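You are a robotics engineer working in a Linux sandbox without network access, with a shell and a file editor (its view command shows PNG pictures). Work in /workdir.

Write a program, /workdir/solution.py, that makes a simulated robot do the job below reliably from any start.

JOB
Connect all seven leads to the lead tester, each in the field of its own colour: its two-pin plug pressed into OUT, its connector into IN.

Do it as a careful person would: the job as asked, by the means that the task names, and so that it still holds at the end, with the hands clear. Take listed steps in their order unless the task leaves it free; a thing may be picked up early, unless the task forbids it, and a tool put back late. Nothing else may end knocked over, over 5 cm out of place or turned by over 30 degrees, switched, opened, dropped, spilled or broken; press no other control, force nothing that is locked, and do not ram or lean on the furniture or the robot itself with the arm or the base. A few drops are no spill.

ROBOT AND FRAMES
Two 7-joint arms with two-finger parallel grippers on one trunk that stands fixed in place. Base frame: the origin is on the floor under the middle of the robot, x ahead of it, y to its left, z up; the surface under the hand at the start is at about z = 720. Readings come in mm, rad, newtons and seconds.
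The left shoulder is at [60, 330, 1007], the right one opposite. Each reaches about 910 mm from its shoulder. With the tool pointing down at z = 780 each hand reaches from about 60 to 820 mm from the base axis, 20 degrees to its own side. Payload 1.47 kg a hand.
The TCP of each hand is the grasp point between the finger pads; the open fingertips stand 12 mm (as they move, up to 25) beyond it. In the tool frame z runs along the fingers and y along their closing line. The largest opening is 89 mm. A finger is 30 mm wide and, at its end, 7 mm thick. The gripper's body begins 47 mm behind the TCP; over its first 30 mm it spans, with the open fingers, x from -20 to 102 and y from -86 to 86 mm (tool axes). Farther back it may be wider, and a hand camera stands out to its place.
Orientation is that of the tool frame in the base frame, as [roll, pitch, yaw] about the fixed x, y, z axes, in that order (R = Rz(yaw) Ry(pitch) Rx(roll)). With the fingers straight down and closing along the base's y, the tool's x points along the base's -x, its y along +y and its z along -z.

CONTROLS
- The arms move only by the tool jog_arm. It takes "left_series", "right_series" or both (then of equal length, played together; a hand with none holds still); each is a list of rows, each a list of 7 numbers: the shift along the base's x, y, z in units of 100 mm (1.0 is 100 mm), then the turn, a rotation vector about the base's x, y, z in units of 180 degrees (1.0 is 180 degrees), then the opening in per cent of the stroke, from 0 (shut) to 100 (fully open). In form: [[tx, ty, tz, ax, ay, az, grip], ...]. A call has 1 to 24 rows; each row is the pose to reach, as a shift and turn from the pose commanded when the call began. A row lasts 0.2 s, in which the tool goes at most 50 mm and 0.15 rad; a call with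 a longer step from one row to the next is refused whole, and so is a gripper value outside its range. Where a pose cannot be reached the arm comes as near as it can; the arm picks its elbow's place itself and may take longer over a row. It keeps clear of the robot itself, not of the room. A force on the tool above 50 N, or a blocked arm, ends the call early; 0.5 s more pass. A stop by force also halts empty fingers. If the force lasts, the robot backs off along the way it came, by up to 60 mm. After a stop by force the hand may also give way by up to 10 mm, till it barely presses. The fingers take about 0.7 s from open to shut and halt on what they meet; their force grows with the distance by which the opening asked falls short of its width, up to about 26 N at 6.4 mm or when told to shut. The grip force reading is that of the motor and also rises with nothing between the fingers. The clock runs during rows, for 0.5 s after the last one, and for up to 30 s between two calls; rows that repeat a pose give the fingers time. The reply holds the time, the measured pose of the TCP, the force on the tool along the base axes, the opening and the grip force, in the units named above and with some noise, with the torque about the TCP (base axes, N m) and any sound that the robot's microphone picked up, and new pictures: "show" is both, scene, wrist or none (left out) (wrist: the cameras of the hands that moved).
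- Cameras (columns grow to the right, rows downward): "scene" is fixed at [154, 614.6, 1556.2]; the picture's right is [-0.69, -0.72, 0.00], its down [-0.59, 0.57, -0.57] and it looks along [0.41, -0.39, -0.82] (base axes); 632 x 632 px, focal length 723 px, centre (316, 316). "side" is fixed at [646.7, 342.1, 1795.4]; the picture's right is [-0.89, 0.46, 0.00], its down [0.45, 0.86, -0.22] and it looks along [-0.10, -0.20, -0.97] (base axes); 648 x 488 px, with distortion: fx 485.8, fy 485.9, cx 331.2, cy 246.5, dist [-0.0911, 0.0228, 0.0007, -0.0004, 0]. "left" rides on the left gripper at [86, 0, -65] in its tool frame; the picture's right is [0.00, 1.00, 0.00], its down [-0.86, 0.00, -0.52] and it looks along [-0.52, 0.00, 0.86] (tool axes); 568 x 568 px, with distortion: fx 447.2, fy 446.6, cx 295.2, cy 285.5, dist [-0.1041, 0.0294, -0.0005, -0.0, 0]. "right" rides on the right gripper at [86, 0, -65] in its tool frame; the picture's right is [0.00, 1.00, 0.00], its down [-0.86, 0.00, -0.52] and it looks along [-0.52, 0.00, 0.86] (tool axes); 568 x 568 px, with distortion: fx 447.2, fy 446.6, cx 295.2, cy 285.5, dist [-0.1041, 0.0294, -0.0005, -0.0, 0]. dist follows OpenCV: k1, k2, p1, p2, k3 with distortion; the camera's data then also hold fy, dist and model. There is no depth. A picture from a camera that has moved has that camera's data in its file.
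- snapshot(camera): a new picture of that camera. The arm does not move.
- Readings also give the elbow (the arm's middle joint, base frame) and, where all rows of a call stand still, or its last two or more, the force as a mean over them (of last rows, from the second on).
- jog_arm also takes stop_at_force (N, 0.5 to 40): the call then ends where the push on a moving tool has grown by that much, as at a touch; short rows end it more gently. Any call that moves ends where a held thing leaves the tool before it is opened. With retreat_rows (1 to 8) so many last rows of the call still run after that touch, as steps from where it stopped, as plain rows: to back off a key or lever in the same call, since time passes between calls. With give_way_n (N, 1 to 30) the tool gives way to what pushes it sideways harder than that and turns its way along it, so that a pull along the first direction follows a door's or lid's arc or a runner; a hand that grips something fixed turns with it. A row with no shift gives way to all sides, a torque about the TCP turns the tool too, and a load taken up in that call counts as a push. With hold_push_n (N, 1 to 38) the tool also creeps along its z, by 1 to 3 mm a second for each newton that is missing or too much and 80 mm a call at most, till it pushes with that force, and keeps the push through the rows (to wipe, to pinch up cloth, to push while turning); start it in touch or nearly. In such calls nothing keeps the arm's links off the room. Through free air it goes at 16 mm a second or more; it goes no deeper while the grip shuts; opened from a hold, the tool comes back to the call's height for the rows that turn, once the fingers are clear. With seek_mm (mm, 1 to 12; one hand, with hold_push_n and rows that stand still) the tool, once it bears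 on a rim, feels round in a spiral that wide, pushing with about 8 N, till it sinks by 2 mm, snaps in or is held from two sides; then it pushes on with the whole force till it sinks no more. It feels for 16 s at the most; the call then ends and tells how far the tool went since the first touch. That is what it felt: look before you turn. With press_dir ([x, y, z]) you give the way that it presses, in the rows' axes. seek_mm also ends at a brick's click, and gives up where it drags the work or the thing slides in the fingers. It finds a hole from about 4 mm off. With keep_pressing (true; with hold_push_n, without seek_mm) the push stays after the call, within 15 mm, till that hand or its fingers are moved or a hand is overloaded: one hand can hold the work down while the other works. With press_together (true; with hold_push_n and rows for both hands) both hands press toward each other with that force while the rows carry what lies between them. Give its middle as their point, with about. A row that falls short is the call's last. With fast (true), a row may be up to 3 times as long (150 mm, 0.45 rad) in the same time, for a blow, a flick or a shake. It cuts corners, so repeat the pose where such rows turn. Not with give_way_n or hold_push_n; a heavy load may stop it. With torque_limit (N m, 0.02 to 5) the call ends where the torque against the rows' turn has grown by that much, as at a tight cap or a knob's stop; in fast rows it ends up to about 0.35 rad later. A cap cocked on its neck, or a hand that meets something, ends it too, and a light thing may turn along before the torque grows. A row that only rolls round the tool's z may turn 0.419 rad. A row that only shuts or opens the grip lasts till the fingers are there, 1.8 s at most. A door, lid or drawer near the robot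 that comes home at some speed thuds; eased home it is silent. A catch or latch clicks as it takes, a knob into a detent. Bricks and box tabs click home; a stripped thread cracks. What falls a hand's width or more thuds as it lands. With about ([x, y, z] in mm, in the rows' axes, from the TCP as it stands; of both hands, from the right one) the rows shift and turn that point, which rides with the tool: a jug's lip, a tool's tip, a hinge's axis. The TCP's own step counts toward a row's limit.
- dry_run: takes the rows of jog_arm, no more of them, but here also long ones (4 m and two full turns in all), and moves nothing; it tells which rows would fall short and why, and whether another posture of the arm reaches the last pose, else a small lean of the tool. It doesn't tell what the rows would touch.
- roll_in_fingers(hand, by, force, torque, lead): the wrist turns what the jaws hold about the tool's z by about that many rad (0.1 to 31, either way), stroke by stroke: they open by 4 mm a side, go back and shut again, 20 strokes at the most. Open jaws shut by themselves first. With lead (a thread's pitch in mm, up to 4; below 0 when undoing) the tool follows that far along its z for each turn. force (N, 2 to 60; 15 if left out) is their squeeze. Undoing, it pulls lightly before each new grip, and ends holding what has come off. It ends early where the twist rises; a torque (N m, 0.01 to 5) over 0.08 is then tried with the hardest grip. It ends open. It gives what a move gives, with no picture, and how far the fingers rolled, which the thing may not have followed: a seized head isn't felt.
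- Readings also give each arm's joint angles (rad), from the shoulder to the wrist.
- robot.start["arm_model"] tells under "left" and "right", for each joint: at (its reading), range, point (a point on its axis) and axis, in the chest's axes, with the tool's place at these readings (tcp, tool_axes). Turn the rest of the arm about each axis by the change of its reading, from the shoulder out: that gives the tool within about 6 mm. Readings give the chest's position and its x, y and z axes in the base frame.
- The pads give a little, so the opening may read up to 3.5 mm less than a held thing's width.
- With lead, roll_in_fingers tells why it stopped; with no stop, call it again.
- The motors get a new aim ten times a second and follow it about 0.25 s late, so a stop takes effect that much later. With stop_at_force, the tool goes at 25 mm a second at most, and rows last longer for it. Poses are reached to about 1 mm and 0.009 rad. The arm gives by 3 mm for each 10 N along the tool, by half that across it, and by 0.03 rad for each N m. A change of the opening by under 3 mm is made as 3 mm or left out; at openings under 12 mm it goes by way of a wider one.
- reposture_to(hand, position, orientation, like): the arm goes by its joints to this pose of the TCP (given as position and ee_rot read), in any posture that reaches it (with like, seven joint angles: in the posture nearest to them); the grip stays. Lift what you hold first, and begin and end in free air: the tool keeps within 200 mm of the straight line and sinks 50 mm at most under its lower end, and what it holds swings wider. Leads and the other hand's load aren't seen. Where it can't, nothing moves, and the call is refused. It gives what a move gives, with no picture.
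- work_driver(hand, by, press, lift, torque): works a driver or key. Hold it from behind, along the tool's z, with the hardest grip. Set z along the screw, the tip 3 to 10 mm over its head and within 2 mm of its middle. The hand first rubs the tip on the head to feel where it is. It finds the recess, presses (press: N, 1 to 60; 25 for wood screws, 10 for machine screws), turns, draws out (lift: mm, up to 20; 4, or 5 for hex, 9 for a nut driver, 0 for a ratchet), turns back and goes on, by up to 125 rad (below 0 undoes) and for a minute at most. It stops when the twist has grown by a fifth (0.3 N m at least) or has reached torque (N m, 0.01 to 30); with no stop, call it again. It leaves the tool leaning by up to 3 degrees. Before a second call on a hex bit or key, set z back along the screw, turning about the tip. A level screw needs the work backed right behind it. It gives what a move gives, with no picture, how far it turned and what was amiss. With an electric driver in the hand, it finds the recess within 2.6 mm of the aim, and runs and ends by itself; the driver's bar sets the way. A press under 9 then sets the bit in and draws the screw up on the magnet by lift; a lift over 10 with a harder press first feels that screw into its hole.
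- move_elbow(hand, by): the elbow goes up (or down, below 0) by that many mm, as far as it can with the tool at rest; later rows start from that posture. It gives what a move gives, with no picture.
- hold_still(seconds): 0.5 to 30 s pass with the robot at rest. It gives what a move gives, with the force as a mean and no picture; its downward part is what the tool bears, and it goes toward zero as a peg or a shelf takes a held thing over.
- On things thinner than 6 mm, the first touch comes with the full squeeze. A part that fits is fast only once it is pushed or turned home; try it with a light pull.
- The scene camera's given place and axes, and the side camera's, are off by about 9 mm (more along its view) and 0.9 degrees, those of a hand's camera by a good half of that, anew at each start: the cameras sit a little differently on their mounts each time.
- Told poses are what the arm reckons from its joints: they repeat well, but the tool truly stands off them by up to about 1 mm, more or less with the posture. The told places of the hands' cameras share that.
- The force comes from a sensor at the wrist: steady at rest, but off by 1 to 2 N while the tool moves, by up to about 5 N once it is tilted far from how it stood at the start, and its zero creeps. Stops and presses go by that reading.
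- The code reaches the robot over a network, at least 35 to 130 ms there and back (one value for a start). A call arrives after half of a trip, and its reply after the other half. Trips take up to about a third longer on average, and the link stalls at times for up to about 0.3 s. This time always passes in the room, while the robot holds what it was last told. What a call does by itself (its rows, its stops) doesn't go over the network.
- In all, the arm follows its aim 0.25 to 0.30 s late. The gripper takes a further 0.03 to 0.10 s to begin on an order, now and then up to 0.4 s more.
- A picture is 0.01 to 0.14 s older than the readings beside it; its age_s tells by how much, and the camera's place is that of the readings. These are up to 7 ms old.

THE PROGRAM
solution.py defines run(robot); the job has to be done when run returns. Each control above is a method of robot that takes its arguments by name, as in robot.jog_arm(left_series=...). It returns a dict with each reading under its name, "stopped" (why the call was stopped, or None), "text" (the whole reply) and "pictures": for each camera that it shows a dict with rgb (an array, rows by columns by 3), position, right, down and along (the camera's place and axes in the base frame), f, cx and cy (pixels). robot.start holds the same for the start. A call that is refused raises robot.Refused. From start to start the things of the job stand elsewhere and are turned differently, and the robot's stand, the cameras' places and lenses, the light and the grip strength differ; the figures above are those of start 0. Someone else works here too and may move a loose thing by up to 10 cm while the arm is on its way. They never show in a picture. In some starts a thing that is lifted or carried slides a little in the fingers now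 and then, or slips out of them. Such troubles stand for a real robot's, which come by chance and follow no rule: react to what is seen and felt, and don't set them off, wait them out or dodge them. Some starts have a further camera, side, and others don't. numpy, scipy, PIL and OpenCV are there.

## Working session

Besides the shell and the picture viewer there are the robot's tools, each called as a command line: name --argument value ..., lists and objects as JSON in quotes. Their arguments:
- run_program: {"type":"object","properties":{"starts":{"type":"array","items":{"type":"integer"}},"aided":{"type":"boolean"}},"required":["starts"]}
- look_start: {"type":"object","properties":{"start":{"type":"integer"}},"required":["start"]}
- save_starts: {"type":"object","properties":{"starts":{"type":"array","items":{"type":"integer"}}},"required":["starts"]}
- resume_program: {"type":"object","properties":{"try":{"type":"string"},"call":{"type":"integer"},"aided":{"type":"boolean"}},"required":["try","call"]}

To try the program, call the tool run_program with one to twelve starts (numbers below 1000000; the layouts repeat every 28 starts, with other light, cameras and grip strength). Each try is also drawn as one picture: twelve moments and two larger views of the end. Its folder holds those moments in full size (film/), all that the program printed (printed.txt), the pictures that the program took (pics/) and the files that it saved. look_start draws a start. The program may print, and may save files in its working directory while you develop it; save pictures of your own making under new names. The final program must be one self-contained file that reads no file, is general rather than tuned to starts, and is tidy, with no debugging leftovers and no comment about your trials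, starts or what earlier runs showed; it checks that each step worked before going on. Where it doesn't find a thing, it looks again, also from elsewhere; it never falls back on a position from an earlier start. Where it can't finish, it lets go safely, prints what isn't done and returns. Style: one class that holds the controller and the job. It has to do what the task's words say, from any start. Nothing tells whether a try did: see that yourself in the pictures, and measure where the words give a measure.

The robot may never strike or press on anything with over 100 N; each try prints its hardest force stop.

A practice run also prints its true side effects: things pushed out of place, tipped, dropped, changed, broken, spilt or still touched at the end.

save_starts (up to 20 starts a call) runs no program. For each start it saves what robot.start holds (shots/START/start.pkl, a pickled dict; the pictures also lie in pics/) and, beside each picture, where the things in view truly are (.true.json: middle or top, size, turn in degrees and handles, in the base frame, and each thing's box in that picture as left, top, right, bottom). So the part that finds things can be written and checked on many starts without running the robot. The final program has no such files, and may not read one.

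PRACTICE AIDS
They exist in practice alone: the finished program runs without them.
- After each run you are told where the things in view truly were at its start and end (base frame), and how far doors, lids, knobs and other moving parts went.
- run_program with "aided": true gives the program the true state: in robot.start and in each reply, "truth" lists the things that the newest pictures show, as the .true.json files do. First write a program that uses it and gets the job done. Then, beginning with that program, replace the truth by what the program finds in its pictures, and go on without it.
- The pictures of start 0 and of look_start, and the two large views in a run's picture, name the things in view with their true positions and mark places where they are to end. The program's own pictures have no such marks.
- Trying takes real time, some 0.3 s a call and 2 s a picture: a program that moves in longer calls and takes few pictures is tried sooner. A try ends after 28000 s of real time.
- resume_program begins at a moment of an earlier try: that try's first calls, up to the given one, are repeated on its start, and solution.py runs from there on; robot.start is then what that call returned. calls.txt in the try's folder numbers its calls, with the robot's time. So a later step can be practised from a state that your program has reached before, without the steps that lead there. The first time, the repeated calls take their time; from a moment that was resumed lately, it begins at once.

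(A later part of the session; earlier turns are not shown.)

```bash
cd /workdir && ls src dev && wc -l src/* && cat src/a_geom.py src/a_hand.py src/g_grips.py
```

```text
dev:
base.py
cam.py
e1.py
e2.py
e3.py
e4.py
e5.py
e6.py
e7.py
e8.py
e9.py
k1.py
k2.py
k3.py
k4.py
last.sh
layouts.pkl
lib.py
m1.py
m2.py
m3.py
mk.sh
mont.py
overview.py
p1.py
p2.py
p3.py
p4.py
p5.py
p6.py
p7.py
q1.py
q2.py
q3.py
t1.py
t2.py
t3.py
trace.py
vw.py
why.py
xbase.py
xdev.py

src:
a_geom.py
a_hand.py
b_tester.py
c_arm.py
d_parts.py
e_see.py
f_room.py
g_grips.py
h_job.py
  141 src/a_geom.py
   68 src/a_hand.py
  147 src/b_tester.py
  120 src/c_arm.py
   54 src/d_parts.py
  202 src/e_see.py
   53 src/f_room.py
   54 src/g_grips.py
  422 src/h_job.py
 1261 total
import functools
import itertools

import numpy as np
import cv2
from scipy.optimize import least_squares
from scipy.spatial.transform import Rotation

X, Y, Z = np.eye(3)
HANDS = ('left', 'right')
SIDE = {'left': 1, 'right': -1}
OPEN = 88.9
DOWN = np.diag([-1.0, 1.0, -1.0])
TABLE = 720.0


# ---------------------------------------------------------------- geometry
# A pose is a 4 x 4 matrix in mm.

def turn(vector):
    return cv2.Rodrigues(np.asarray(vector, float))[0]


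def turn_vector(matrix):
    return Rotation.from_matrix(matrix[:3, :3]).as_rotvec()


def pose(position=(0, 0, 0), axes=np.eye(3)):
    out = np.eye(4)
    out[:3, :3], out[:3, 3] = axes, position
    return out


def inverse(T):
    return pose(-T[:3, :3].T @ T[:3, 3], T[:3, :3].T)


def apply(T, points):
    return np.asarray(points, float) @ T[:3, :3].T + T[:3, 3]


def shifted(T, by):
    return pose(T[:3, 3] + by, T[:3, :3])


def small_move(six):
    return pose(six[:3], turn(six[3:6]))


def flat_pose(x, y, z, yaw):
    return pose((x, y, z), turn(Z * yaw))


def yaw_of(T):
    return np.arctan2(T[1, 0], T[0, 0])


def unit(vector):
    return vector / max(np.linalg.norm(vector), 1e-9)


def distance(A, B):
    """How far two poses are apart: mm and rad."""
    return np.linalg.norm(A[:3, 3] - B[:3, 3]), np.linalg.norm(turn_vector(A @ inverse(B)))


# ---------------------------------------------------------------- cameras
# A view is a dict: a hand camera's picture freed of distortion, the camera's pose as told and as calibrated,
# and the mask of the pixels that are blind (outside the picture or on the fingers).

SIZE, FOCUS = 640, 447.0
LENS = np.array([[FOCUS, 0, SIZE / 2], [0, FOCUS, SIZE / 2], [0, 0, 1]])
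RAYS = (np.stack([*np.meshgrid(np.arange(SIZE), np.arange(SIZE)), np.ones((SIZE, SIZE))], -1)
        @ np.linalg.inv(LENS).T).astype(np.float32)
CAMERA = np.array([86.0, 0.0, -65.0])


def make_view(picture, hand, tool, gap, mount):
    u, _, vt = np.linalg.svd(np.array([picture[k] for k in ('right', 'down', 'along')], float).T)
    lens = np.array([[picture['f'], 0, picture['cx']], [0, picture.get('fy', picture['f']), picture['cy']], [0, 0, 1]])
    places = cv2.initUndistortRectifyMap(lens, np.array(picture.get('dist', np.zeros(5)), float), None, LENS,
                                         (SIZE, SIZE), cv2.CV_32FC2)[0]
    rgb = np.ascontiguousarray(picture['rgb'])
    view = {'rgb': cv2.remap(rgb, places, None, cv2.INTER_CUBIC, borderMode=cv2.BORDER_REPLICATE),
            'outside': ((places < 1) | (places > np.array(rgb.shape[1::-1]) - 2)).any(-1),
            'told': pose(picture['position'], u @ vt), 'hand': hand, 'tool': tool, 'gap': gap}
    return mounted(view, mount)


def mounted(view, mount):
    """Sets the camera's pose, and what follows from it, for a correction of its mount."""
    view['pose'] = view['told'] @ mount
    fingers = covered(view, *(apply(view['tool'], block) for block in finger_blocks(view['gap'])))
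    view['blind'] = cv2.dilate(fingers, np.ones((11, 11), np.uint8)) | view['outside']
    view['blind'][[0, -1]] = view['blind'][:, [0, -1]] = 1
    return view


def project(camera, points):
    q = apply(inverse(camera), points)
    return np.clip(q[..., :2] / np.maximum(q[..., 2:], 5.0), -9, 9) * FOCUS + SIZE / 2


def covered(view, *bodies):
    """Mask of the pixels that show these convex bodies (each a set of points in the base frame)."""
    mask = np.zeros((SIZE, SIZE), np.uint8)
    for points in bodies:
        cv2.fillConvexPoly(mask, cv2.convexHull(np.round(project(view['pose'], points)).astype(np.int32)), 1)
    return mask


def open_sight(view, pixels):
    return sample(view['blind'], pixels) == 0


def sample(image, pixels):
    pixels = pixels.astype(np.float32)
    return cv2.remap(image, pixels[..., 0], pixels[..., 1], cv2.INTER_LINEAR, borderMode=cv2.BORDER_REPLICATE)


def grid(x0, x1, y0, y1, step):
    """Points of a plane's patch; rows run along x and columns along y."""
    x, y = np.meshgrid(np.arange(x0, x1 + step / 2, step), np.arange(y0, y1 + step / 2, step), indexing='ij')
    return np.stack([x, y, np.zeros_like(x)], -1)


def box_points(half_x, half_y, z0, z1, step):
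    """A list of points that fill a box."""
    return (grid(-half_x, half_x, -half_y, half_y, step)[:, :, None] + Z * np.arange(z0, z1 + 1, step)[:, None]).reshape(-1, 3)


def peak(score):
    """Place (row, column; between the cells) and height of a map's maximum."""
    at = np.array(np.unravel_index(np.argmax(score), score.shape))
    fine = at.astype(float)
    for axis, step in enumerate(np.eye(2, dtype=int)):
        if 0 < at[axis] < score.shape[axis] - 1:
            a, b, c = score[tuple(at - step)], score[tuple(at)], score[tuple(at + step)]
            fine[axis] += 0.5 * (a - c) / min(a - 2 * b + c, -1e-9)
    return fine, float(score[tuple(at)])


# ---------------------------------------------------------------- the hand

def other(hand):
    return HANDS[1 - HANDS.index(hand)]


def tip_length(gap):
    """How far the fingertips stand beyond the TCP at an opening."""
    return 12.0 + np.sqrt(55.0 ** 2 - (gap / 2 - 9.0) ** 2) - 42.0


def box_corners(x0, x1, y0, y1, z0, z1):
    return np.array([(x, y, z) for x in (x0, x1) for y in (y0, y1) for z in (z0, z1)], float)


def finger_blocks(gap):
    """Convex blocks (tool frame) that hold the fingers and their links."""
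    tip, half = tip_length(gap), gap / 2
    blocks = [box_corners(-15, 15, half, half + 7, tip - 45, tip),
              box_corners(-13, 13, half, half + 14, tip - 50, tip - 14),
              np.vstack([box_corners(-14, 14, half, half + 22, tip - 50, tip - 36),
                         box_corners(-14, 14, half, half + 42, tip - 66, tip - 56)])]
    return blocks + [block * (1, -1, 1) for block in blocks]


def box_edges(x0, x1, y0, y1, z0, z1, step):
    """Points along the edges of a box."""
    corners = box_corners(x0, x1, y0, y1, z0, z1)
    return np.unique(np.vstack([np.linspace(a, b, int(np.abs(a - b).max() / step) + 2)
                                for a in corners for b in corners if (a < b).sum() == 1 and (a == b).sum() == 2]), axis=0)


@functools.lru_cache(None)
def hand_balls(gap):
    """Balls (x, y, z, radius; tool frame) that outline the hand at an opening, with a margin."""
    tip, half = tip_length(gap), gap / 2
    finger = [(box_edges(-15, 15, half, half + 7, tip - 14, tip, 11), 0),
              (box_edges(-13, 13, half, half + 14, tip - 36, tip - 14, 14), 1),
              (box_edges(-14, 14, half + 10, half + 22, tip - 48, tip - 36, 30), 2),
              (box_edges(-14, 14, 30, 53 + 0.75 * half + 4, tip - 72, tip - 58, 20), 3)]
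    pieces = finger + [(points * (1, -1, 1), radius) for points, radius in finger] + [
        (box_edges(-20, 20, -52, 52, -75, -47, 22), 4), (box_edges(-38, 38, -45, 45, -185, -85, 35), 5),
        (box_edges(-55, -30, -25, 25, -118, -78, 26), 4), (box_edges(66, 108, -16, 16, -100, -60, 22), 6)]
    return np.vstack([np.c_[points, np.full(len(points), radius)] for points, radius in pieces])


def hand_at(tool, gap):
    balls = hand_balls(round(gap))
    return np.c_[apply(tool, balls[:, :3]), balls[:, 3]]


def lowest(balls):
    return (balls[:, 2] - balls[:, 3]).min()


def facing(heading, lean=0.0):
    """Tool axes with the camera on the side of a heading and the fingers leaning that way."""
    return turn(Z * (heading - np.pi)) @ DOWN @ turn(Y * lean)


def looking_at(place, direction, reach, heading):
    """Tool pose whose camera sees a place along a direction, from reach mm away and clear of the fingers."""
    line = np.array([-np.sin(0.38), 0.0, np.cos(0.38)])
    axes = facing(heading)
    axis = np.cross(axes @ line, direction)
    axes = turn(unit(axis) * np.arcsin(np.linalg.norm(axis))) @ axes
    return pose(place - direction * reach - axes @ CAMERA, axes)


# ---------------------------------------------------------------- grips and routes
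# A grip is the tool's pose in the part's frame. The fingers slant in from the cord's end of a part, so that the hand
# clears the table where the part lies and the tester where it stands upright.

FINGER_FRONT = {'plug': 7.0, 'connector': 8.5}
SEATED = {'plug': 10.0, 'connector': 12.0}
HANGING = TABLE + 370
LANDINGS = ((-210, 190), (-230, 110), (-230, 40))
# Kinds of grip, the best first. In degrees: the slant, the hand's place round the part (0: over its broad face),
# and the hand's turn about its own axis (0: the camera is on the tip's side).
SEATING_GRIPS = {'plug': [(60, 0, 0), (52, 0, 0), (44, 0, 0)],
                 'connector': [(45, 0, 0), (55, 0, 0), (36, 0, 0), (65, 0, 0), (28, 0, 0),
                               (56, 90, 0), (56, -90, 0), (66, 90, 0), (66, -90, 0)]}
MOVING_GRIPS = [(slant, round_part, spin) for round_part in (0, 90) for slant, spin in
                ((0, 0), (0, 180), (20, 0), (-20, 180), (40, 0), (20, 180), (-20, 0), (58, 0), (40, 180))]


def slanted_grip(slant, front, depth, gap):
    """Fingers at a slant to the part; they end at x = front, and their lowest corners lie at z = depth."""
    x, z = X * np.cos(slant) + Z * np.sin(slant), X * np.sin(slant) - Z * np.cos(slant)
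    end = X * (front - 15 * x[0]) + Z * (depth + 15 * abs(x[2]))
    return pose(end - tip_length(gap) * z, np.c_[x, np.cross(z, x), z])


def rolled(part, degrees):
    return part @ pose(axes=turn(X * np.radians(degrees)))


def spun(frame, degrees):
    return frame @ pose(axes=turn(Z * np.radians(degrees)))


def upright(tester, colour, kind, height):
    """The pose of a part that stands over its socket at a height, its upper face toward the robot."""
    return tester @ pose(socket_place(colour, kind) + Z * height, np.c_[-Z, -Y, -X])


def part_block(kind, part):
    return block(part, -30, TIP[kind], -WIDTH[kind] / 2, WIDTH[kind] / 2, -LYING[kind], LYING[kind])


def way_in(pick, reach):
    """The pose from which the open fingers come down round a part."""
    return shifted(pick, unit(Z - pick[:3, 1] * pick[2, 1]) * reach)


def turning_route(places, first, last, long_way):
    """Poses through places, with the fingers down and the camera's heading going evenly from first to last."""
    change = (last - first + np.pi) % (2 * np.pi) - np.pi
    change -= long_way * np.sign(change) * 2 * np.pi
    places = even_points(np.array(places), 80)
    return [pose(place, facing(first + change * share)) for place, share in zip(places, np.linspace(0, 1, len(places)))]
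```

```bash
cd /workdir && cat src/h_job.py
```

```text
# ---------------------------------------------------------------- the job

class Setback(Exception):
    """A step didn't work."""


class LeadJob:
    def __init__(self, robot):
        self.robot, self.now = robot, robot.start
        self.chains = {hand: arm_chain(robot.start, hand) for hand in HANDS}
        self.openings = {hand: OPEN for hand in HANDS}
        self.mounts = {hand: np.eye(4) for hand in HANDS}
        self.whites = {}
        self.tester = None
        self.room = walls(560)
        self.loose = {}
        self.guesses = {}
        self.recent = []
        self.seated = set()

    # ------------------------------------------------------------ controls

    def tool(self, hand):
        return pose(self.now[hand + '_position'], Rotation.from_euler('xyz', self.now[hand + '_ee_rot']).as_matrix())

    def joints(self, hand):
        return np.array(self.now[hand + '_joint angles'])

    def gap(self, hand):
        return self.now[hand + '_finger_gap']

    def move(self, hand, *targets, opening=None, step=45.0, swing=0.14, rest=0, **options):
        """Takes the tool along straight lines through the targets; returns why it was stopped, or None."""
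        if opening is not None:
            self.openings[hand] = opening
        path = steps(self.tool(hand), targets or [self.tool(hand)], step, swing)
        path += path[-1:] * rest
        while path:
            start = self.tool(hand)
            rows = [[*(goal - start)[:3, 3] / 100, *turn_vector(goal @ inverse(start)) / np.pi,
                     100 * self.openings[hand] / OPEN] for goal in path[:20]]
            path = path[20:]
            self.now = self.robot.jog_arm(**{hand + '_series': np.array(rows).tolist()}, **options)
            if self.now['stopped']:
                return self.now['stopped']
        return None

    def go(self, hand, *targets, **options):
        stopped = self.move(hand, *targets, **options)
        if stopped:
            raise Setback(stopped)

    def reposture(self, hand, goal, joints):
        try:
            self.now = self.robot.reposture_to(hand=hand, position=goal[:3, 3].tolist(), like=joints.tolist(),
                                               orientation=Rotation.from_matrix(goal[:3, :3]).as_euler('xyz').tolist())
        except self.robot.Refused:
            return False
        return not self.now['stopped']

    def look(self, hand):
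        picture = self.robot.snapshot(camera=hand)['pictures'][hand]
        view = make_view(picture, hand, self.tool(hand), self.gap(hand), self.mounts[hand])
        return classify(view, self.tester, self.whites[hand]) if self.whites else view

    # ------------------------------------------------------------ getting about

    def parked(self, hand):
        return arm_at(self.chains[hand], PARKED)

    def solids(self, hand, without=None):
        """Blocks round all that this hand may not touch."""
        blocks = list(self.room)
        if hand:
            tool, points, _ = self.parked(other(hand))
            blocks.append(block(tool, -60, 115, -95, 95, -190, 30))
            blocks += [block(pose(ball[:3]), *np.tile((-ball[3], ball[3]), 3)) for ball in link_balls(points)[::2]]
        if self.tester is not None:
            blocks.append(block(self.tester, TESTER_NEAR, TESTER_FAR, -TESTER_END, TESTER_END, -TESTER_HEIGHT, 0))
        blocks += [part_block(end[1], part) for end, part in self.loose.items() if end != without]
        return blocks + [part_block(kind, upright(self.tester, colour, kind, SEATED[kind])) for colour, kind in self.seated]

    def cords(self):
        """Blocks round the room that cords may take up."""
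        blocks = [block(np.eye(4), 180, 1500, -1500, 1500, 0, TABLE + 70)]
        for colour in {colour for colour, _ in self.seated}:
            blocks.append(block(self.tester @ pose(socket_place(colour, 'plug')), -130, 70, -90, 90, 0, 200))
        return blocks

    def ways(self, hand, goal, legs):
        """Ways of the empty hand to a pose from which the legs can be run.

        Each is (targets, posture): the posture, if any, is taken by the joints at the second target."""
        chain, gap, solids = self.chains[hand], self.openings[hand], self.solids(hand)
        near, wide = packed(solids), packed(solids + self.cords())
        up, over = raised(chain, self.tool(hand), gap), raised(chain, goal, gap)
        for way in ([([goal], gap, wide)], [([up], gap, near), ([over], gap, wide), ([goal], gap, near)]):
            joints = rehearse(chain, self.joints(hand), way)
            if joints is not None and abs(joints[2]) < 1.5 and rehearse(chain, joints, legs) is not None:
                yield [targets[0] for targets, _, _ in way], None
        for swivel in SWIVELS:
            posture = posture_near(chain, swivel, over)
            if posture is not None and rehearse(chain, posture, [([goal], gap, near)] + legs) is not None:
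                yield [up, over, goal], posture

    def visit(self, hand, goal, legs=()):
        """Brings the empty hand to a pose from which the legs can be run; False where there is no way."""
        for targets, posture in self.ways(hand, goal, list(legs)):
            self.park(other(hand))
            if posture is not None:
                self.rise(hand)
                if not self.reposture(hand, targets[1], posture):
                    self.park(hand)
                    if not self.reposture(hand, targets[1], posture):
                        continue
            self.go(hand, *(targets if posture is None else [goal]))
            return True
        return False

    def rise(self, hand):
        up = raised(self.chains[hand], self.tool(hand), self.openings[hand])
        if distance(up, self.tool(hand))[0] > 8:
            self.go(hand, up)

    def is_out(self, hand):
        return distance(self.parked(hand)[0], self.tool(hand))[0] > 15

    def park(self, hand):
        if self.is_out(hand):
            home = self.parked(hand)[0]
            self.rise(hand)
            if not self.reposture(hand, home, PARKED):
                self.go(hand, home)

    def handy(self, place):
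        """The hand to look at a place with: the one that is out already, if it is not too far."""
        return min(HANDS, key=lambda hand: np.linalg.norm(place - self.chains[hand]['points'][0]) - 150 * self.is_out(hand))

    def view_of(self, hand, place, direction, reach):
        """A view of a place along a direction, or None where the hand can't take one."""
        heading = yaw_of(self.tool(hand))
        for change in np.radians((0, 35, -35, 70, -70, 110, -110, 180)):
            goal = looking_at(place, unit(np.array(direction, float)), reach, heading + change)
            if any(posture is None for _, posture in itertools.islice(self.ways(hand, goal, []), 1)):
                self.visit(hand, goal)
                return self.look(hand)
        goal = looking_at(place, unit(np.array(direction, float)), reach, np.pi + SIDE[hand] * 0.7)
        return self.look(hand) if self.visit(hand, goal) else None

    # ------------------------------------------------------------ taking stock

    def survey(self):
        views = []
        for hand in HANDS:
            for x, y, lean in ((380, 300, 0), (520, 290, -0.17), (520, 60, -0.17), (370, 60, 0)):
                place = (x, SIDE[hand] * y + (40 if y < 100 else 0), 1060)
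                if self.visit(hand, pose(place, facing(np.pi + SIDE[hand] * 0.44, lean))):
                    views.append(self.look(hand))
        return views

    def take_stock(self):
        views = self.survey()
        self.tester, match = find_tester(views)
        if match < 0.3:
            raise Setback('the tester is not in sight')
        close = []
        for hand in HANDS[::-1]:
            place = apply(self.tester, (-28, SIDE[hand] * 70, 0))
            for heading, lean, reach in ((10, 0, 260), (10, -35, 200), (60, 25, 200), (100, 50, 190)):
                axes = facing(np.pi + SIDE[hand] * np.radians(heading), np.radians(lean))
                if self.visit(hand, pose(place - axes @ (CAMERA + reach * np.array([-0.34, 0, 0.94])), axes)):
                    close.append(self.look(hand))
        for reach in (14.0, 5.0):
            tracks = [(view, track_tester(view, self.tester, reach)) for view in views + close]
            self.tester, self.mounts = calibrate([(view, *track[1:]) for view, track in tracks if track], self.tester)
            for view in views + close:
                mounted(view, self.mounts[view['hand']])
        self.whites = {hand: np.median([white for view in views + close if view['hand'] == hand
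                                        for white in panel_white(view, self.tester)], axis=0) for hand in HANDS}
        views = [classify(view, self.tester, self.whites[view['hand']]) for view in views]
        for colour in FIELDS:
            self.find_lead(views, colour)
        _, left, things = map_table(views, self.tester, self.loose.values())
        self.room = walls(left) + things

    def find_lead(self, views, colour):
        """Notes where the ends of a lead lie flat on the table."""
        plane = grid(240, 980, -520, 680, 4).reshape(-1, 3) + Z * (TABLE + 8)
        known = []
        for kind in PIECES:
            sights = [sight(view, colour, known) for view in views]
            fits = [fit_part(sights, kind, place, True) for place in lumps(sights, plane, 4)]
            best = max(fits, key=lambda fit: fit['likeness'], default=None)
            self.loose.pop((colour, kind), None)
            if best and best['likeness'] > 0.3:
                self.loose[colour, kind] = best['pose']
                known.append((kind, best['pose']))

    # ------------------------------------------------------------ finding an end

    def sights(self, views, end):
        """What views tell of an end, with the lead's other end blanked out where it is known to be."""
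        mate = (end[0], 'connector' if end[1] == 'plug' else 'plug')
        known = [(mate[1], upright(self.tester, *mate, SEATED[mate[1]]))] if mate in self.seated else []
        return [sight(view, end[0], known) for view in views]

    def best_fits(self, views, end, room, count):
        """Fits of an end to the lumps of its colour among some places, the likeliest first."""
        sights, fits = self.sights(views, end), []
        for lump in lumps(sights, room[room[:, 2] > TABLE + 4], count):
            flat, free = (fit_part(sights, end[1], lump, lying) for lying in (True, False))
            fits.append(flat if flat['score'] > 0.95 * free['score'] else free)
        return sorted((fit for fit in fits if fit['likeness'] > 0.15), key=lambda fit: -fit['likeness'])

    def fit_near(self, views, end, place):
        """The pose of an end that views show near a place, or None."""
        fits = self.best_fits(views, end, box_points(48, 48, -40, 40, 4) + place, 2)
        return fits[0]['pose'] if fits and fits[0]['likeness'] > 0.35 else None

    def look_closely(self, end, place):
        """Looks from two sides for an end at a place, and notes it if it is there."""
        hand = self.handy(place)
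        views = [self.view_of(hand, place, self.tester[:3, :3] @ (0.25, side * 0.45, -1), 260)
                 for side in (SIDE[hand], -SIDE[hand])]
        self.recent = [view for view in views if view]
        part = self.fit_near(self.recent, end, place)
        if part is not None:
            self.loose[end] = part
        return part is not None

    def locate(self, end, guess):
        """Looks for an end: round a guess first, then all over the table."""
        hand, axes = self.handy(guess), self.tester[:3, :3]
        for everywhere in (False, True):
            if everywhere:
                views, room = self.survey(), box_points(370, 600, 8, 120, 7) + (610, 80, TABLE)
            else:
                views = [self.view_of(hand, guess + axes @ (0, side * 70, 0), axes @ (0.2, -side * 0.1, -1), 400)
                         for side in (-SIDE[hand], SIDE[hand])]
                room = box_points(220, 280, 8, 90, 6) + np.append(guess[:2], TABLE)
            for fit in self.best_fits([view for view in views if view], end, room, 4)[:2]:
                if self.look_closely(end, fit['pose'][:3, 3]):
                    return
        raise Setback('it is not in sight')

    # ------------------------------------------------------------ planning how to handle an end

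    def picks(self, end, part, grips, rolls, skews, bite):
        """Ways to take a part, the best first; bite: how far (mm) the fingers must reach over its sides."""
        kind, solids, found = end[1], packed(self.solids(None, end)), []
        for (rank, (slant, round_part, spin)), roll, skew, face in itertools.product(enumerate(grips), rolls, skews, (0, 180)):
            width, half = (2 * LYING[kind], WIDTH[kind] / 2) if round_part else (WIDTH[kind], LYING[kind])
            askew = rolled(spun(rolled(part, face + round_part), skew), roll)
            for depth in np.arange(-half - 3, half - bite - width / 2 * np.sin(np.radians(abs(roll))), 1.0):
                grip = spun(slanted_grip(np.radians(slant), FINGER_FRONT[kind] + max(20 - abs(slant), 0) / 4, depth, width), spin)
                pick = askew @ grip
                hands = [hand for hand in HANDS if stretch(self.chains[hand], pick) < 642]
                if pick[2, 2] > -0.45 or not hands:
                    break
                if all(clearance(hand_at(pick, gap), solids) > 0.9 for gap in (width, width + 14)):
                    cost = 0.5 * rank + abs(roll) / 6 + abs(skew) / 6 + (depth + half) / 3
                    found += [{'hand': hand, 'pick': pick, 'width': width, 'grip': rolled(np.eye(4), round_part) @ grip,
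                               'level grip': grip, 'cost': cost + stretch(self.chains[hand], pick) / 300} for hand in hands]
                    break
        return sorted(found, key=lambda plan: plan['cost'])

    def free_side(self, colour):
        """The side of a field (1: left) on which there are fewer leads in the way."""
        y = socket_place(colour, 'plug')[1]
        crowd = sum(1 / (socket_place(done, 'plug')[1] - y) for done, _ in self.seated if done != colour)
        return -np.sign(crowd) if crowd else (1 if y > 0 else -1)

    def hanging_routes(self, hand, pick, drop, heading):
        """Routes that lift a lead by its plug till it hangs free, and bring it round the tester over a place."""
        top = in_reach(self.chains[hand], pose(np.append(pick[:2, 3], HANGING), facing(yaw_of(pick))))
        x, y, _ = apply(inverse(self.tester), top[:3, 3])
        places = [top[:3, 3], (max(drop[0], 320), drop[1], HANGING)]
        if x > -160 and self.seated:
            places.insert(1, np.append(apply(self.tester, (-180, np.sign(y) * max(abs(y), TESTER_END + 30), 0))[:2], HANGING))
        return [[shifted(pick, 50 * Z)] + turning_route(places, yaw_of(pick), heading, long_way) for long_way in (False, True)]

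    def seating_routes(self, end, plan):
        """Routes from where a part is picked up to a stand over its socket."""
        (colour, kind), pick = end, plan['pick']
        over = upright(self.tester, colour, kind, TIP[kind] + 45) @ plan['grip']
        if kind == 'connector':
            lifted, gate = shifted(pick, Z * max(TABLE + 135 - pick[2, 3], 40)), shifted(over, self.tester[:3, :3] @ (-50, 0, 10))
            return [[lifted, gate, over]]
        gate = shifted(over, self.tester[:3, :3] @ (-60, 0, 45))
        drops = [apply(self.tester, socket_place(*end) + (x, self.free_side(colour) * y, 0)) for x, y in LANDINGS]
        return [route + [gate, over] for drop in drops for route in self.hanging_routes(plan['hand'], pick, drop, yaw_of(over))]

    def completed(self, end, plan, route, last_legs):
        """The plan with a route, if the arm can run it; last_legs: (target, opening) that follow it."""
        hand, width = plan['hand'], plan['width']
        solids = packed(self.solids(hand, end))
        legs = [([plan['pick']], width + 14, solids), (route, width, solids)] + [([at], gap, solids) for at, gap in last_legs]
        return dict(plan, route=route, legs=legs) if any(self.ways(hand, way_in(plan['pick'], 70), legs)) else None

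    def plan_seating(self, end, part):
        """A plan that brings a part to its socket, or None."""
        kind = end[1]
        for plan in self.picks(end, part, SEATING_GRIPS[kind], (0,) if kind == 'plug' else (0, 12, -12), (0,), 12)[:20]:
            home = upright(self.tester, *end, SEATED[kind] + 1) @ plan['grip']
            if stretch(self.chains[plan['hand']], home) < 635:
                for route in self.seating_routes(end, plan):
                    whole = self.completed(end, plan, route, [(home, plan['width']), (home @ pose(-60 * Z), plan['width'] + 8)])
                    if whole:
                        return whole
        return None

    def resting_places(self, end):
        """Free places in front of the tester from which a part could be taken to its socket."""
        colour, kind = end
        socket, side = socket_place(colour, 'plug'), self.free_side(colour)
        if kind == 'plug':
            spots = [(x, y, heading) for x in (-170, -220) for y in (0, -70, 70, -140, 140) for heading in (-100, 100)]
            spots.sort(key=lambda spot: abs(spot[1] - socket[1] / 2) - spot[0] + np.sign(spot[2]) * socket[1])
        else:
            spots = [(x, socket[1] + side * y, 180 - side * y / 4) for x in (-220, -180) for y in (60, 0, 120, -60)]
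        others = packed([part_block(key[1], part) for key, part in self.loose.items() if key[0] != colour] + self.room[1:])
        for x, y, heading in spots:
            place = self.tester @ flat_pose(x, y, LYING[kind] - TESTER_HEIGHT, np.radians(heading))
            if (place[0, 3] > 300 and clearance(np.c_[apply(place, ((0, 0, 0), (-70, 0, 0))), (55, 55)], others) > 0
                    and self.plan_seating(end, place)):
                yield place

    def plan_moving(self, end, part):
        """A plan that lays a part where it can be taken well, or None."""
        plans = self.picks(end, part, MOVING_GRIPS, (0, 8, -8, 15, -15), (0, 15, -15), 4)[:20]
        for place in itertools.islice(self.resting_places(end), 4 if plans else 0):
            for plan in plans:
                pick, down = plan['pick'], shifted(place @ plan['level grip'], 6 * Z)
                down = shifted(down, Z * max(TABLE + 3 - lowest(hand_at(down, plan['width'])), 0))
                if end[1] == 'plug':
                    routes = self.hanging_routes(plan['hand'], pick, apply(place, -190 * X), yaw_of(down))
                else:
                    routes = [[shifted(pick, Z * max(TABLE + 135 - pick[2, 3], 40))]]
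                for route in routes:
                    whole = self.completed(end, plan, route + [shifted(down, 40 * Z), down], [(shifted(down, 70 * Z), 40)])
                    if whole:
                        return dict(whole, place=place[:3, 3])
        return None

    # ------------------------------------------------------------ handling an end

    def take(self, end, plan):
        """Looks at a part once more from over it, and grips it."""
        hand, width, before = plan['hand'], plan['width'], self.loose.pop(end)
        self.guesses[end] = before[:3, 3]
        self.visit(hand, way_in(plan['pick'], 70), plan['legs'])
        part = self.fit_near(self.recent + [self.look(hand)], end, before[:3, 3])
        if part is None:
            raise Setback('it has moved')
        part = min(part, rolled(part, 180), key=lambda part: distance(part, before)[1])
        if (np.array(distance(part, before)) > (8, 0.35)).any():
            self.loose[end] = part
            raise Setback('it has moved')
        pick = part @ inverse(before) @ plan['pick']
        pick = shifted(pick, Z * max(TABLE + 1 - lowest(hand_at(pick, width)), 0))
        self.go(hand, way_in(pick, 25), opening=width + 14, step=15)
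        self.go(hand, pick, stop_at_force=8)
        self.go(hand, opening=0)
        if not -2 < self.gap(hand) - width < (4 if 'place' in plan else 1.5):
            raise Setback('the fingers have not got it')

    def let_go(self, hand):
        self.move(hand, opening=min(self.gap(hand) + 14, OPEN))
        self.move(hand, way_in(self.tool(hand), 60), step=20)
        self.move(hand, raised(self.chains[hand], self.tool(hand), OPEN), opening=OPEN)

    def press_in(self, end, plan):
        """Feels for the socket and presses the held part home."""
        hand, grip, kind = plan['hand'], plan['grip'], end[1]
        self.look(hand)
        for reach in (4, 9):
            self.go(hand, upright(self.tester, *end, TIP[kind] + reach + 1) @ grip, step=20)
            self.move(hand, rest=1, hold_push_n=24, press_dir=[0, 0, -1], seek_mm=reach)
            if 'heard: snap' in self.now['text']:
                return True
            self.go(hand, shifted(self.tool(hand), 22 * Z), step=8)
        return False

    def seat(self, end, plan):
        hand = plan['hand']
        self.go(hand, *plan['route'], step=35)
        if not self.press_in(end, plan):
            self.go(hand, *plan['route'][::-1], shifted(plan['pick'], 8 * Z), step=35)
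            raise Setback('it does not go in')
        self.seated.add(end)
        self.go(hand, opening=plan['width'] + 8)
        self.go(hand, self.tool(hand) @ pose(-60 * Z), step=20)
        self.go(hand, raised(self.chains[hand], self.tool(hand), OPEN), opening=OPEN)

    def lay_down(self, end, plan):
        hand = plan['hand']
        self.go(hand, *plan['route'][:-1], step=35)
        self.move(hand, plan['route'][-1], stop_at_force=5)
        self.let_go(hand)
        self.guesses[end] = plan['place']
        self.look_closely(end, plan['place'])

    def advance(self, colour):
        """Does the next step for a lead."""
        end = (colour, 'connector' if (colour, 'plug') in self.seated else 'plug')
        in_front = apply(self.tester, socket_place(colour, 'plug') + (-120, 0, -40))
        if end not in self.loose:
            self.locate(end, self.guesses.get(end, in_front))
        plan = self.plan_seating(end, self.loose[end]) or self.plan_moving(end, self.loose[end])
        if not plan:
            raise Setback('the hands cannot get at it')
        try:
            self.take(end, plan)
            self.recent = []
            self.loose.pop((colour, 'connector'), None)
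            (self.lay_down if 'place' in plan else self.seat)(end, plan)
        except Setback:
            self.recent = []
            self.let_go(plan['hand'])
            raise
```

```bash
cd /workdir && cat src/b_tester.py src/c_arm.py src/d_parts.py
```

```text
# ---------------------------------------------------------------- the tester
# Its frame lies on its top at the middle field's OUT: x away from the IN row, y along the row.

FIELDS = ('grey', 'green', 'brown', 'blue', 'white', 'red', 'black')
FIELD_PAINT = {'grey': (150, 150, 152), 'green': (50, 135, 70), 'brown': (110, 62, 42), 'blue': (50, 95, 180),
               'white': (235, 235, 230), 'red': (195, 45, 42), 'black': (42, 42, 45)}
PITCH = 48.0
IN_ROW = -56.0
PIN_OFFSET = 9.5
TESTER_HEIGHT = 55.0
TESTER_NEAR, TESTER_FAR, TESTER_END = -82.0, 34.0, 178.0


def socket_place(colour, kind):
    return np.array([0.0 if kind == 'plug' else IN_ROW, PITCH * (FIELDS.index(colour) - 3), 0.0])


def opening_places():
    """Middles of the 21 openings: per field the two holes of OUT, then IN."""
    return np.array([socket_place(colour, kind) + side * PIN_OFFSET * Y for colour in FIELDS
                     for kind, side in (('plug', -1), ('plug', 1), ('connector', 0))])


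OPENINGS = opening_places()


def panel_picture(points):
    """Colours of the tester's top at points of its frame."""
    x, y = points[..., 0], points[..., 1]
    index = np.clip(np.round(y / PITCH) + 3, 0, 6).astype(int)
    side = np.abs(y - PITCH * (index - 3))
    out = np.full(x.shape + (3,), 205.0, np.float32)
    field = (side < 21.5) & (x > -75) & (x < 18.5)
    out[field] = np.array([FIELD_PAINT[c] for c in FIELDS])[index[field]]
    out[((side < 17) & (np.abs(x) < 10)) | ((side < 14) & (np.abs(x - IN_ROW) < 9))] = 215
    out[(np.hypot(side - PIN_OFFSET, x) < 2.65) | ((side < 9) & (np.abs(x - IN_ROW) < 4.75))] = 30
    return out


def contrast(rgb):
    """Brightness and two colour differences, on a logarithmic scale."""
    r, g, b = np.moveaxis(np.log(rgb.astype(np.float32) + 12), -1, 0)
    return np.stack([(r + g + b) / 3, r - g, b - (r + g) / 2], -1)


def find_tester(views, step=3.0):
    """Rough pose of the tester and how well its panel matches (up to 1)."""
    plane = grid(250, 980, -480, 640, step) + Z * (TABLE + TESTER_HEIGHT)
    top, weight = np.zeros(plane.shape, np.float32), np.zeros(plane.shape[:2], np.float32)
    for view in views:
        pixels = project(view['pose'], plane)
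        seen = open_sight(view, pixels) / np.linalg.norm(plane - view['pose'][:3, 3], axis=-1).astype(np.float32)
        better = seen > weight
        top[better] = sample(contrast(cv2.GaussianBlur(view['rgb'], (0, 0), 1.2)), pixels)[better]
        weight = np.maximum(weight, seen)
    top[weight == 0] = np.median(top[weight > 0], axis=0)
    top -= cv2.GaussianBlur(top, (0, 0), 30 / step)
    patch = grid(-150, 150, -201, 201, step)
    middle = X * (TESTER_NEAR + TESTER_FAR) / 2
    best = (-1.0, None)
    for yaw in np.radians(np.arange(-40, 41, 2.0)):
        local = patch @ turn(Z * yaw) + middle
        mask = ((np.abs(local[..., 0] - middle[0]) < 54) & (np.abs(local[..., 1]) < 174)).astype(np.float32)
        model = cv2.GaussianBlur(contrast(panel_picture(local)), (0, 0), 0.6)
        model = (model - model[mask > 0].mean(0)) * mask[..., None]
        power = cv2.matchTemplate((top ** 2).sum(-1), mask, cv2.TM_CCORR)
        score = cv2.matchTemplate(top, model, cv2.TM_CCORR) / np.sqrt((power + 20) * (model ** 2).sum())
        at, height = peak(score)
        if height > best[0]:
            place = plane[0, 0] - patch[0, 0] + np.append(at * step, 0)
            best = (height, pose(place, turn(Z * yaw)) @ pose(-middle))
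    return best[1], best[0]


def opening_template(half_x, half_y, step, is_pocket):
    fine = grid(-half_x - step * 0.375, half_x + step * 0.375, -half_y - step * 0.375, half_y + step * 0.375, step / 4)
    x, y = fine[..., 0], fine[..., 1]
    dark = (np.abs(x) < 4.75) & (np.abs(y) < 9) if is_pocket else np.hypot(x, y) < 2.65
    return cv2.GaussianBlur(cv2.resize(1 - dark.astype(np.float32), None, fx=0.25, fy=0.25,
                                       interpolation=cv2.INTER_AREA), (0, 0), 0.5 / step)


def see_openings(view, tester, reach):
    """Indices and pixels of the openings that show unhidden within reach (mm) of where they are expected."""
    step = 0.25
    grey = cv2.cvtColor(view['rgb'], cv2.COLOR_RGB2GRAY).astype(np.float32)
    found = {}
    for is_pocket, half_x, half_y in ((False, 5.5, 5.5), (True, 7.5, 12.0)):
        template = opening_template(half_x, half_y, step, is_pocket)
        patch = grid(-half_x - reach, half_x + reach, -half_y - reach, half_y + reach, step)
        for index, place in enumerate(OPENINGS):
            if (index % 3 == 2) != is_pocket:
                continue
            corners = project(view['pose'], apply(tester, place + grid(-6, 6, -6, 6, 12)))
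            if not open_sight(view, corners).all():
                continue
            image = sample(grey, project(view['pose'], apply(tester, place + patch)))
            at, height = peak(cv2.matchTemplate(image, template, cv2.TM_CCOEFF_NORMED))
            offset = np.append(at * step - reach, 0)
            if height > 0.85 and np.abs(offset).max() < reach - step:
                found[index] = project(view['pose'], apply(tester, place + offset))
    order = sorted(found)
    return np.array(order, int), np.array([found[k] for k in order]).reshape(-1, 2)


def fit_tester(view, tester, indices, pixels, freedom):
    """The tester's pose that explains the seen openings; freedom: how far each of its 6 values may stray."""
    def misfit(six):
        moved = tester @ small_move(six * freedom)
        return np.append((project(view['pose'], apply(moved, OPENINGS[indices])) - pixels).ravel() / 0.3, six)
    fit = least_squares(misfit, np.zeros(6), loss='soft_l1')
    errors = np.linalg.norm(fit.fun[:-6].reshape(-1, 2), axis=1) * 0.3
    return tester @ small_move(fit.x * freedom), errors


def track_tester(view, tester, reach=8.0):
    """The tester's pose in one view and the openings that agree with it, or None."""
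    for reach, freedom in ((reach, (9, 9, 2, 0.005, 0.005, 0.04)), (2.5, (3, 3, 3, 0.01, 0.01, 0.02))):
        indices, pixels = see_openings(view, tester, reach)
        if len(indices) < 3:
            return None
        tester, errors = fit_tester(view, tester, indices, pixels, np.array(freedom))
    good = errors < 1.5
    return (tester, indices[good], pixels[good]) if good.sum() >= 3 else None


def calibrate(sightings, tester):
    """Fit the cameras' mounts and the tester's pose to sightings: (view, indices, pixels)."""
    mount_spread = np.array([5, 5, 5, 0.01, 0.01, 0.01])
    arm_spread = np.array([0.4, 0.4, 0.4, 0.001, 0.001, 0.001])

    def unpack(values):
        found = flat_pose(*(tester[:2, 3] + values[:2]), TABLE + TESTER_HEIGHT + values[2] * 3,
                          yaw_of(tester) + values[3] * 0.01)
        return found, {hand: small_move(values[4 + 6 * k:10 + 6 * k] * mount_spread) for k, hand in enumerate(HANDS)}

    def misfit(values):
        found, mounts = unpack(values)
        out = [values[2:3], values[4:]]
        for (view, indices, pixels), stray in zip(sightings, values[16:].reshape(-1, 6)):
            camera = view['told'] @ mounts[view['hand']] @ small_move(stray * arm_spread)
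            out.append((project(camera, apply(found, OPENINGS[indices])) - pixels).ravel() / 0.3)
        return np.concatenate(out)

    return unpack(least_squares(misfit, np.zeros(16 + 6 * len(sightings)), loss='soft_l1', f_scale=2.0).x)


# ---------------------------------------------------------------- the arms
# The same joint angles give mirrored postures of the two arms.

PARKED = np.array([-0.55, -1.05, 0.0, 2.35, 0.0, 1.8, -2.0])
SWIVELS = [np.array([0.4 + 0.8 * k, 0.3, -k, 1.7, 0.3 * k, 1.2, -2.0]) for k in (0.0, 0.6, -0.6, 1.2, -1.2)]
TRAVEL_HEIGHT = TABLE + 280


def arm_chain(start, hand):
    """The arm's joints and tool in the base frame, at the joint readings 'at'."""
    model = start['arm_model'][hand]
    chest = pose(start['chest position'], np.array(start['chest axes'], float).T)
    axes = np.array([unit(chest[:3, :3] @ a) for a in np.array(model['axis'], float)])
    cross = np.array([np.cross(np.eye(3), a) for a in axes])
    return {'at': np.array(model['at']), 'range': np.array(model['range']), 'axes': axes,
            'cross': cross, 'square': cross @ cross, 'points': apply(chest, model['point']),
            'tool': chest @ pose(model['tcp'], np.array(model['tool_axes'], float).T)}


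def arm_at(chain, joints):
    """Tool pose, and a point on and the direction of each joint's axis."""
    change = (joints - chain['at'])[:, None, None]
    turns = np.eye(3) + np.sin(change) * chain['cross'] + (1 - np.cos(change)) * chain['square']
    R, t, points, axes = np.eye(3), np.zeros(3), [], []
    for point, axis, own in zip(chain['points'], chain['axes'], turns):
        points.append(R @ point + t)
        axes.append(R @ axis)
        R = R @ own
        t = points[-1] - R @ point
    return pose(t, R) @ chain['tool'], np.array(points), np.array(axes)


def follow(chain, joints, goal):
    """Joints after the arm has followed its aim to a nearby pose, the tool's pose, and the joints' places."""
    low, high = chain['range'].T
    at, points, axes = arm_at(chain, joints)
    for _ in range(3):
        error = np.append((goal[:3, 3] - at[:3, 3]) / 1000, cv2.Rodrigues(goal[:3, :3] @ at[:3, :3].T)[0])
        if error @ error < 1e-7:
            break
        lever = (at[:3, 3] - points) / 1000
        jacobian = np.hstack([axes[:, [1, 2, 0]] * lever[:, [2, 0, 1]] - axes[:, [2, 0, 1]] * lever[:, [1, 2, 0]], axes]).T
        for _ in range(2):
            change = jacobian.T @ np.linalg.solve(jacobian @ jacobian.T + 2e-4 * np.eye(6), error)
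            beyond = (joints + change < low) | (joints + change > high)
            if not beyond.any():
                break
            jacobian = jacobian * ~beyond
        joints = np.clip(joints + change, low, high)
        at, points, axes = arm_at(chain, joints)
    return joints, at, points


def steps(start, targets, step=45.0, swing=0.14):
    """Poses along straight lines from the start through the targets, at most step mm and swing rad apart."""
    path = []
    for target in targets:
        shift, rotation = target[:3, 3] - start[:3, 3], turn_vector(target @ inverse(start))
        count = int(np.ceil(max(np.linalg.norm(shift) / step, np.linalg.norm(rotation) / swing, 0.5)))
        path += [pose(start[:3, 3] + shift * k / count, turn(rotation * k / count) @ start[:3, :3])
                 for k in range(1, count + 1)]
        start = target
    return path


def link_balls(points):
    """Balls (x, y, z, radius) that hold the arm's links, from the places of its joints."""
    chain = np.c_[points[[0, 2, 3, 4, 6]], (75, 70, 70, 60, 55)]
    return np.vstack([np.linspace(a, b, count) for a, b, count in zip(chain, chain[1:], (5, 1, 7, 2))])


def posture_near(chain, joints, goal):
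    """Joints that put the tool at a pose, found from a starting posture; None where that fails."""
    endless = dict(chain, range=chain['range'] * np.array([1, 1, 1, 1, 1, 1, 9])[:, None])
    at = arm_at(chain, joints)[0]
    for aim in steps(at, [goal], 150, 0.4) + [goal]:
        joints, at, _ = follow(endless, joints, aim)
    joints = np.append(joints[:6], (joints[6] + np.pi) % (2 * np.pi) - np.pi)
    return joints if has_arrived(chain, joints, at, goal) else None


def has_arrived(chain, joints, at, goal):
    """Is the tool at its goal, with some travel left in every joint and a bend in the elbow?"""
    low, high = chain['range'].T
    return (np.abs(at - goal)[:3].max() < 1.5 and np.abs(at - goal)[:3, :3].max() < 0.01
            and (joints > low + 0.05).all() and (joints < high - 0.05).all() and joints[3] > 0.65)


def rehearse(chain, joints, legs):
    """The joints after some legs, each (targets, opening, obstacles); None where the arm can't follow or would touch."""
    start = arm_at(chain, joints)[0]
    for targets, gap, obstacles in legs:
        for goal in steps(start, targets):
            before = joints
            joints, at, points = follow(chain, joints, goal)
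            if (not has_arrived(chain, joints, at, goal) or np.abs(joints - before).max() > 0.5
                    or clearance(np.vstack([hand_at(goal, gap), link_balls(points)]), obstacles) < 0):
                return None
        start = targets[-1]
    return joints


def raised(chain, tool, gap):
    """The pose over a tool pose from which the hand can travel above everything on the table."""
    return in_reach(chain, shifted(tool, Z * max(TRAVEL_HEIGHT - lowest(hand_at(tool, gap)), 0)))


def stretch(chain, tool):
    """The distance from the shoulder to the wrist that a tool pose needs."""
    x, y, z = apply(inverse(tool), chain['points'][0])
    return np.hypot(np.hypot(x, y) - 76, z + 247)


def in_reach(chain, tool):
    """A pose, drawn toward the shoulder as far as the arm's length asks."""
    inward = unit((chain['points'][0] - tool[:3, 3]) * (1, 1, 0))
    while stretch(chain, tool) > 625:
        tool = shifted(tool, 10 * inward)
    return tool


# ---------------------------------------------------------------- the ends of a lead
# A part's frame: x toward its tip, y along its width. Each piece of it is a tube of sections
# (x, half width, half thickness) with a squareness, a sideways offset and a material.

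PIN = [(9.5, 2, 2), (25.5, 2, 2), (27, 1, 1)]
BARREL = [(11.5, 4, 4), (26, 4, 4)]
CORD = ([(-42, 2.2, 2.2), (-27, 2.2, 2.2)], 2, 0, 'plastic')
PIECES = {
    'plug': [([(-27, 9.6, 7.5), (-23, 8.8, 7.5), (-18.5, 8.9, 7.5), (-11.5, 13.4, 7.5), (9.5, 14, 7.5)], 12, 0, 'plastic'),
             (PIN, 2, -PIN_OFFSET, 'brass'), (PIN, 2, PIN_OFFSET, 'brass'), CORD],
    'connector': [([(-26, 3.3, 3.3), (-15, 4.6, 4.6), (-15, 9, 5.5), (-13, 10.5, 7), (10, 10.5, 7), (11.5, 9, 5.5)],
                   5, 0, 'plastic'), (BARREL, 2, -4, 'plastic'), (BARREL, 2, 4, 'plastic'), CORD]}
TIP = {'plug': 27.0, 'connector': 26.0}
WIDTH = {'plug': 28.0, 'connector': 21.0}
LYING = {'plug': 7.5, 'connector': 7.0}


def even_points(line, step):
    """A polyline resampled in even steps of at most step."""
    along = np.append(0, np.cumsum(np.linalg.norm(np.diff(line, axis=0), axis=1)))
    at = np.linspace(0, along[-1], max(int(np.ceil(along[-1] / step)), 4) + 1)
    return np.stack([np.interp(at, along, column) for column in np.transpose(line)], 1)


def tube(sections, squareness, offset, step):
    """Middles and outward area vectors of the facets of a closed tube."""
    sections = np.array([(sections[0][0], 0, 0), *sections, (sections[-1][0], 0, 0)], float)
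    angle = np.linspace(0, 2 * np.pi, 97)
    ring = np.stack([np.cos(angle), np.sin(angle)], 1)
    size = sections[:, 1:].max(0)
    ring = even_points(size * ring / np.linalg.norm(ring, squareness, axis=1, keepdims=True), step) / size
    profile = np.vstack([even_points(part, step)[k:] for k, part in ((0, sections[:2]), (1, sections[1:-1]),
                                                                     (1, sections[-2:]))])
    mesh = np.concatenate([np.repeat(profile[:, None, :1], len(ring), 1), profile[:, None, 1:] * ring], -1)
    a, b, c, d = mesh[:-1, :-1], mesh[:-1, 1:], mesh[1:, 1:], mesh[1:, :-1]
    return ((a + b + c + d) / 4 + Y * offset).reshape(-1, 3), np.cross(c - a, d - b).reshape(-1, 3) / 2


def part_skin(kind, step):
    """Facets of a part: middles, area vectors, and whether each is of brass."""
    tubes = [tube(sections, squareness, offset, step) for sections, squareness, offset, _ in PIECES[kind]]
    brass = [np.full(len(points), piece[3] == 'brass') for (points, _), piece in zip(tubes, PIECES[kind])]
    return np.vstack([t[0] for t in tubes]), np.vstack([t[1] for t in tubes]), np.concatenate(brass)


SKINS = {kind: (part_skin(kind, 4.5), part_skin(kind, 2.0)) for kind in PIECES}
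BLOCKS = {kind: [tube(*piece[:3], 3.0)[0] for piece in pieces] for kind, pieces in PIECES.items()}


def part_blocks(kind, part):
    """The pieces of a part at a pose, each as a set of points in the base frame."""
    return [apply(part, points) for points in BLOCKS[kind]]
```

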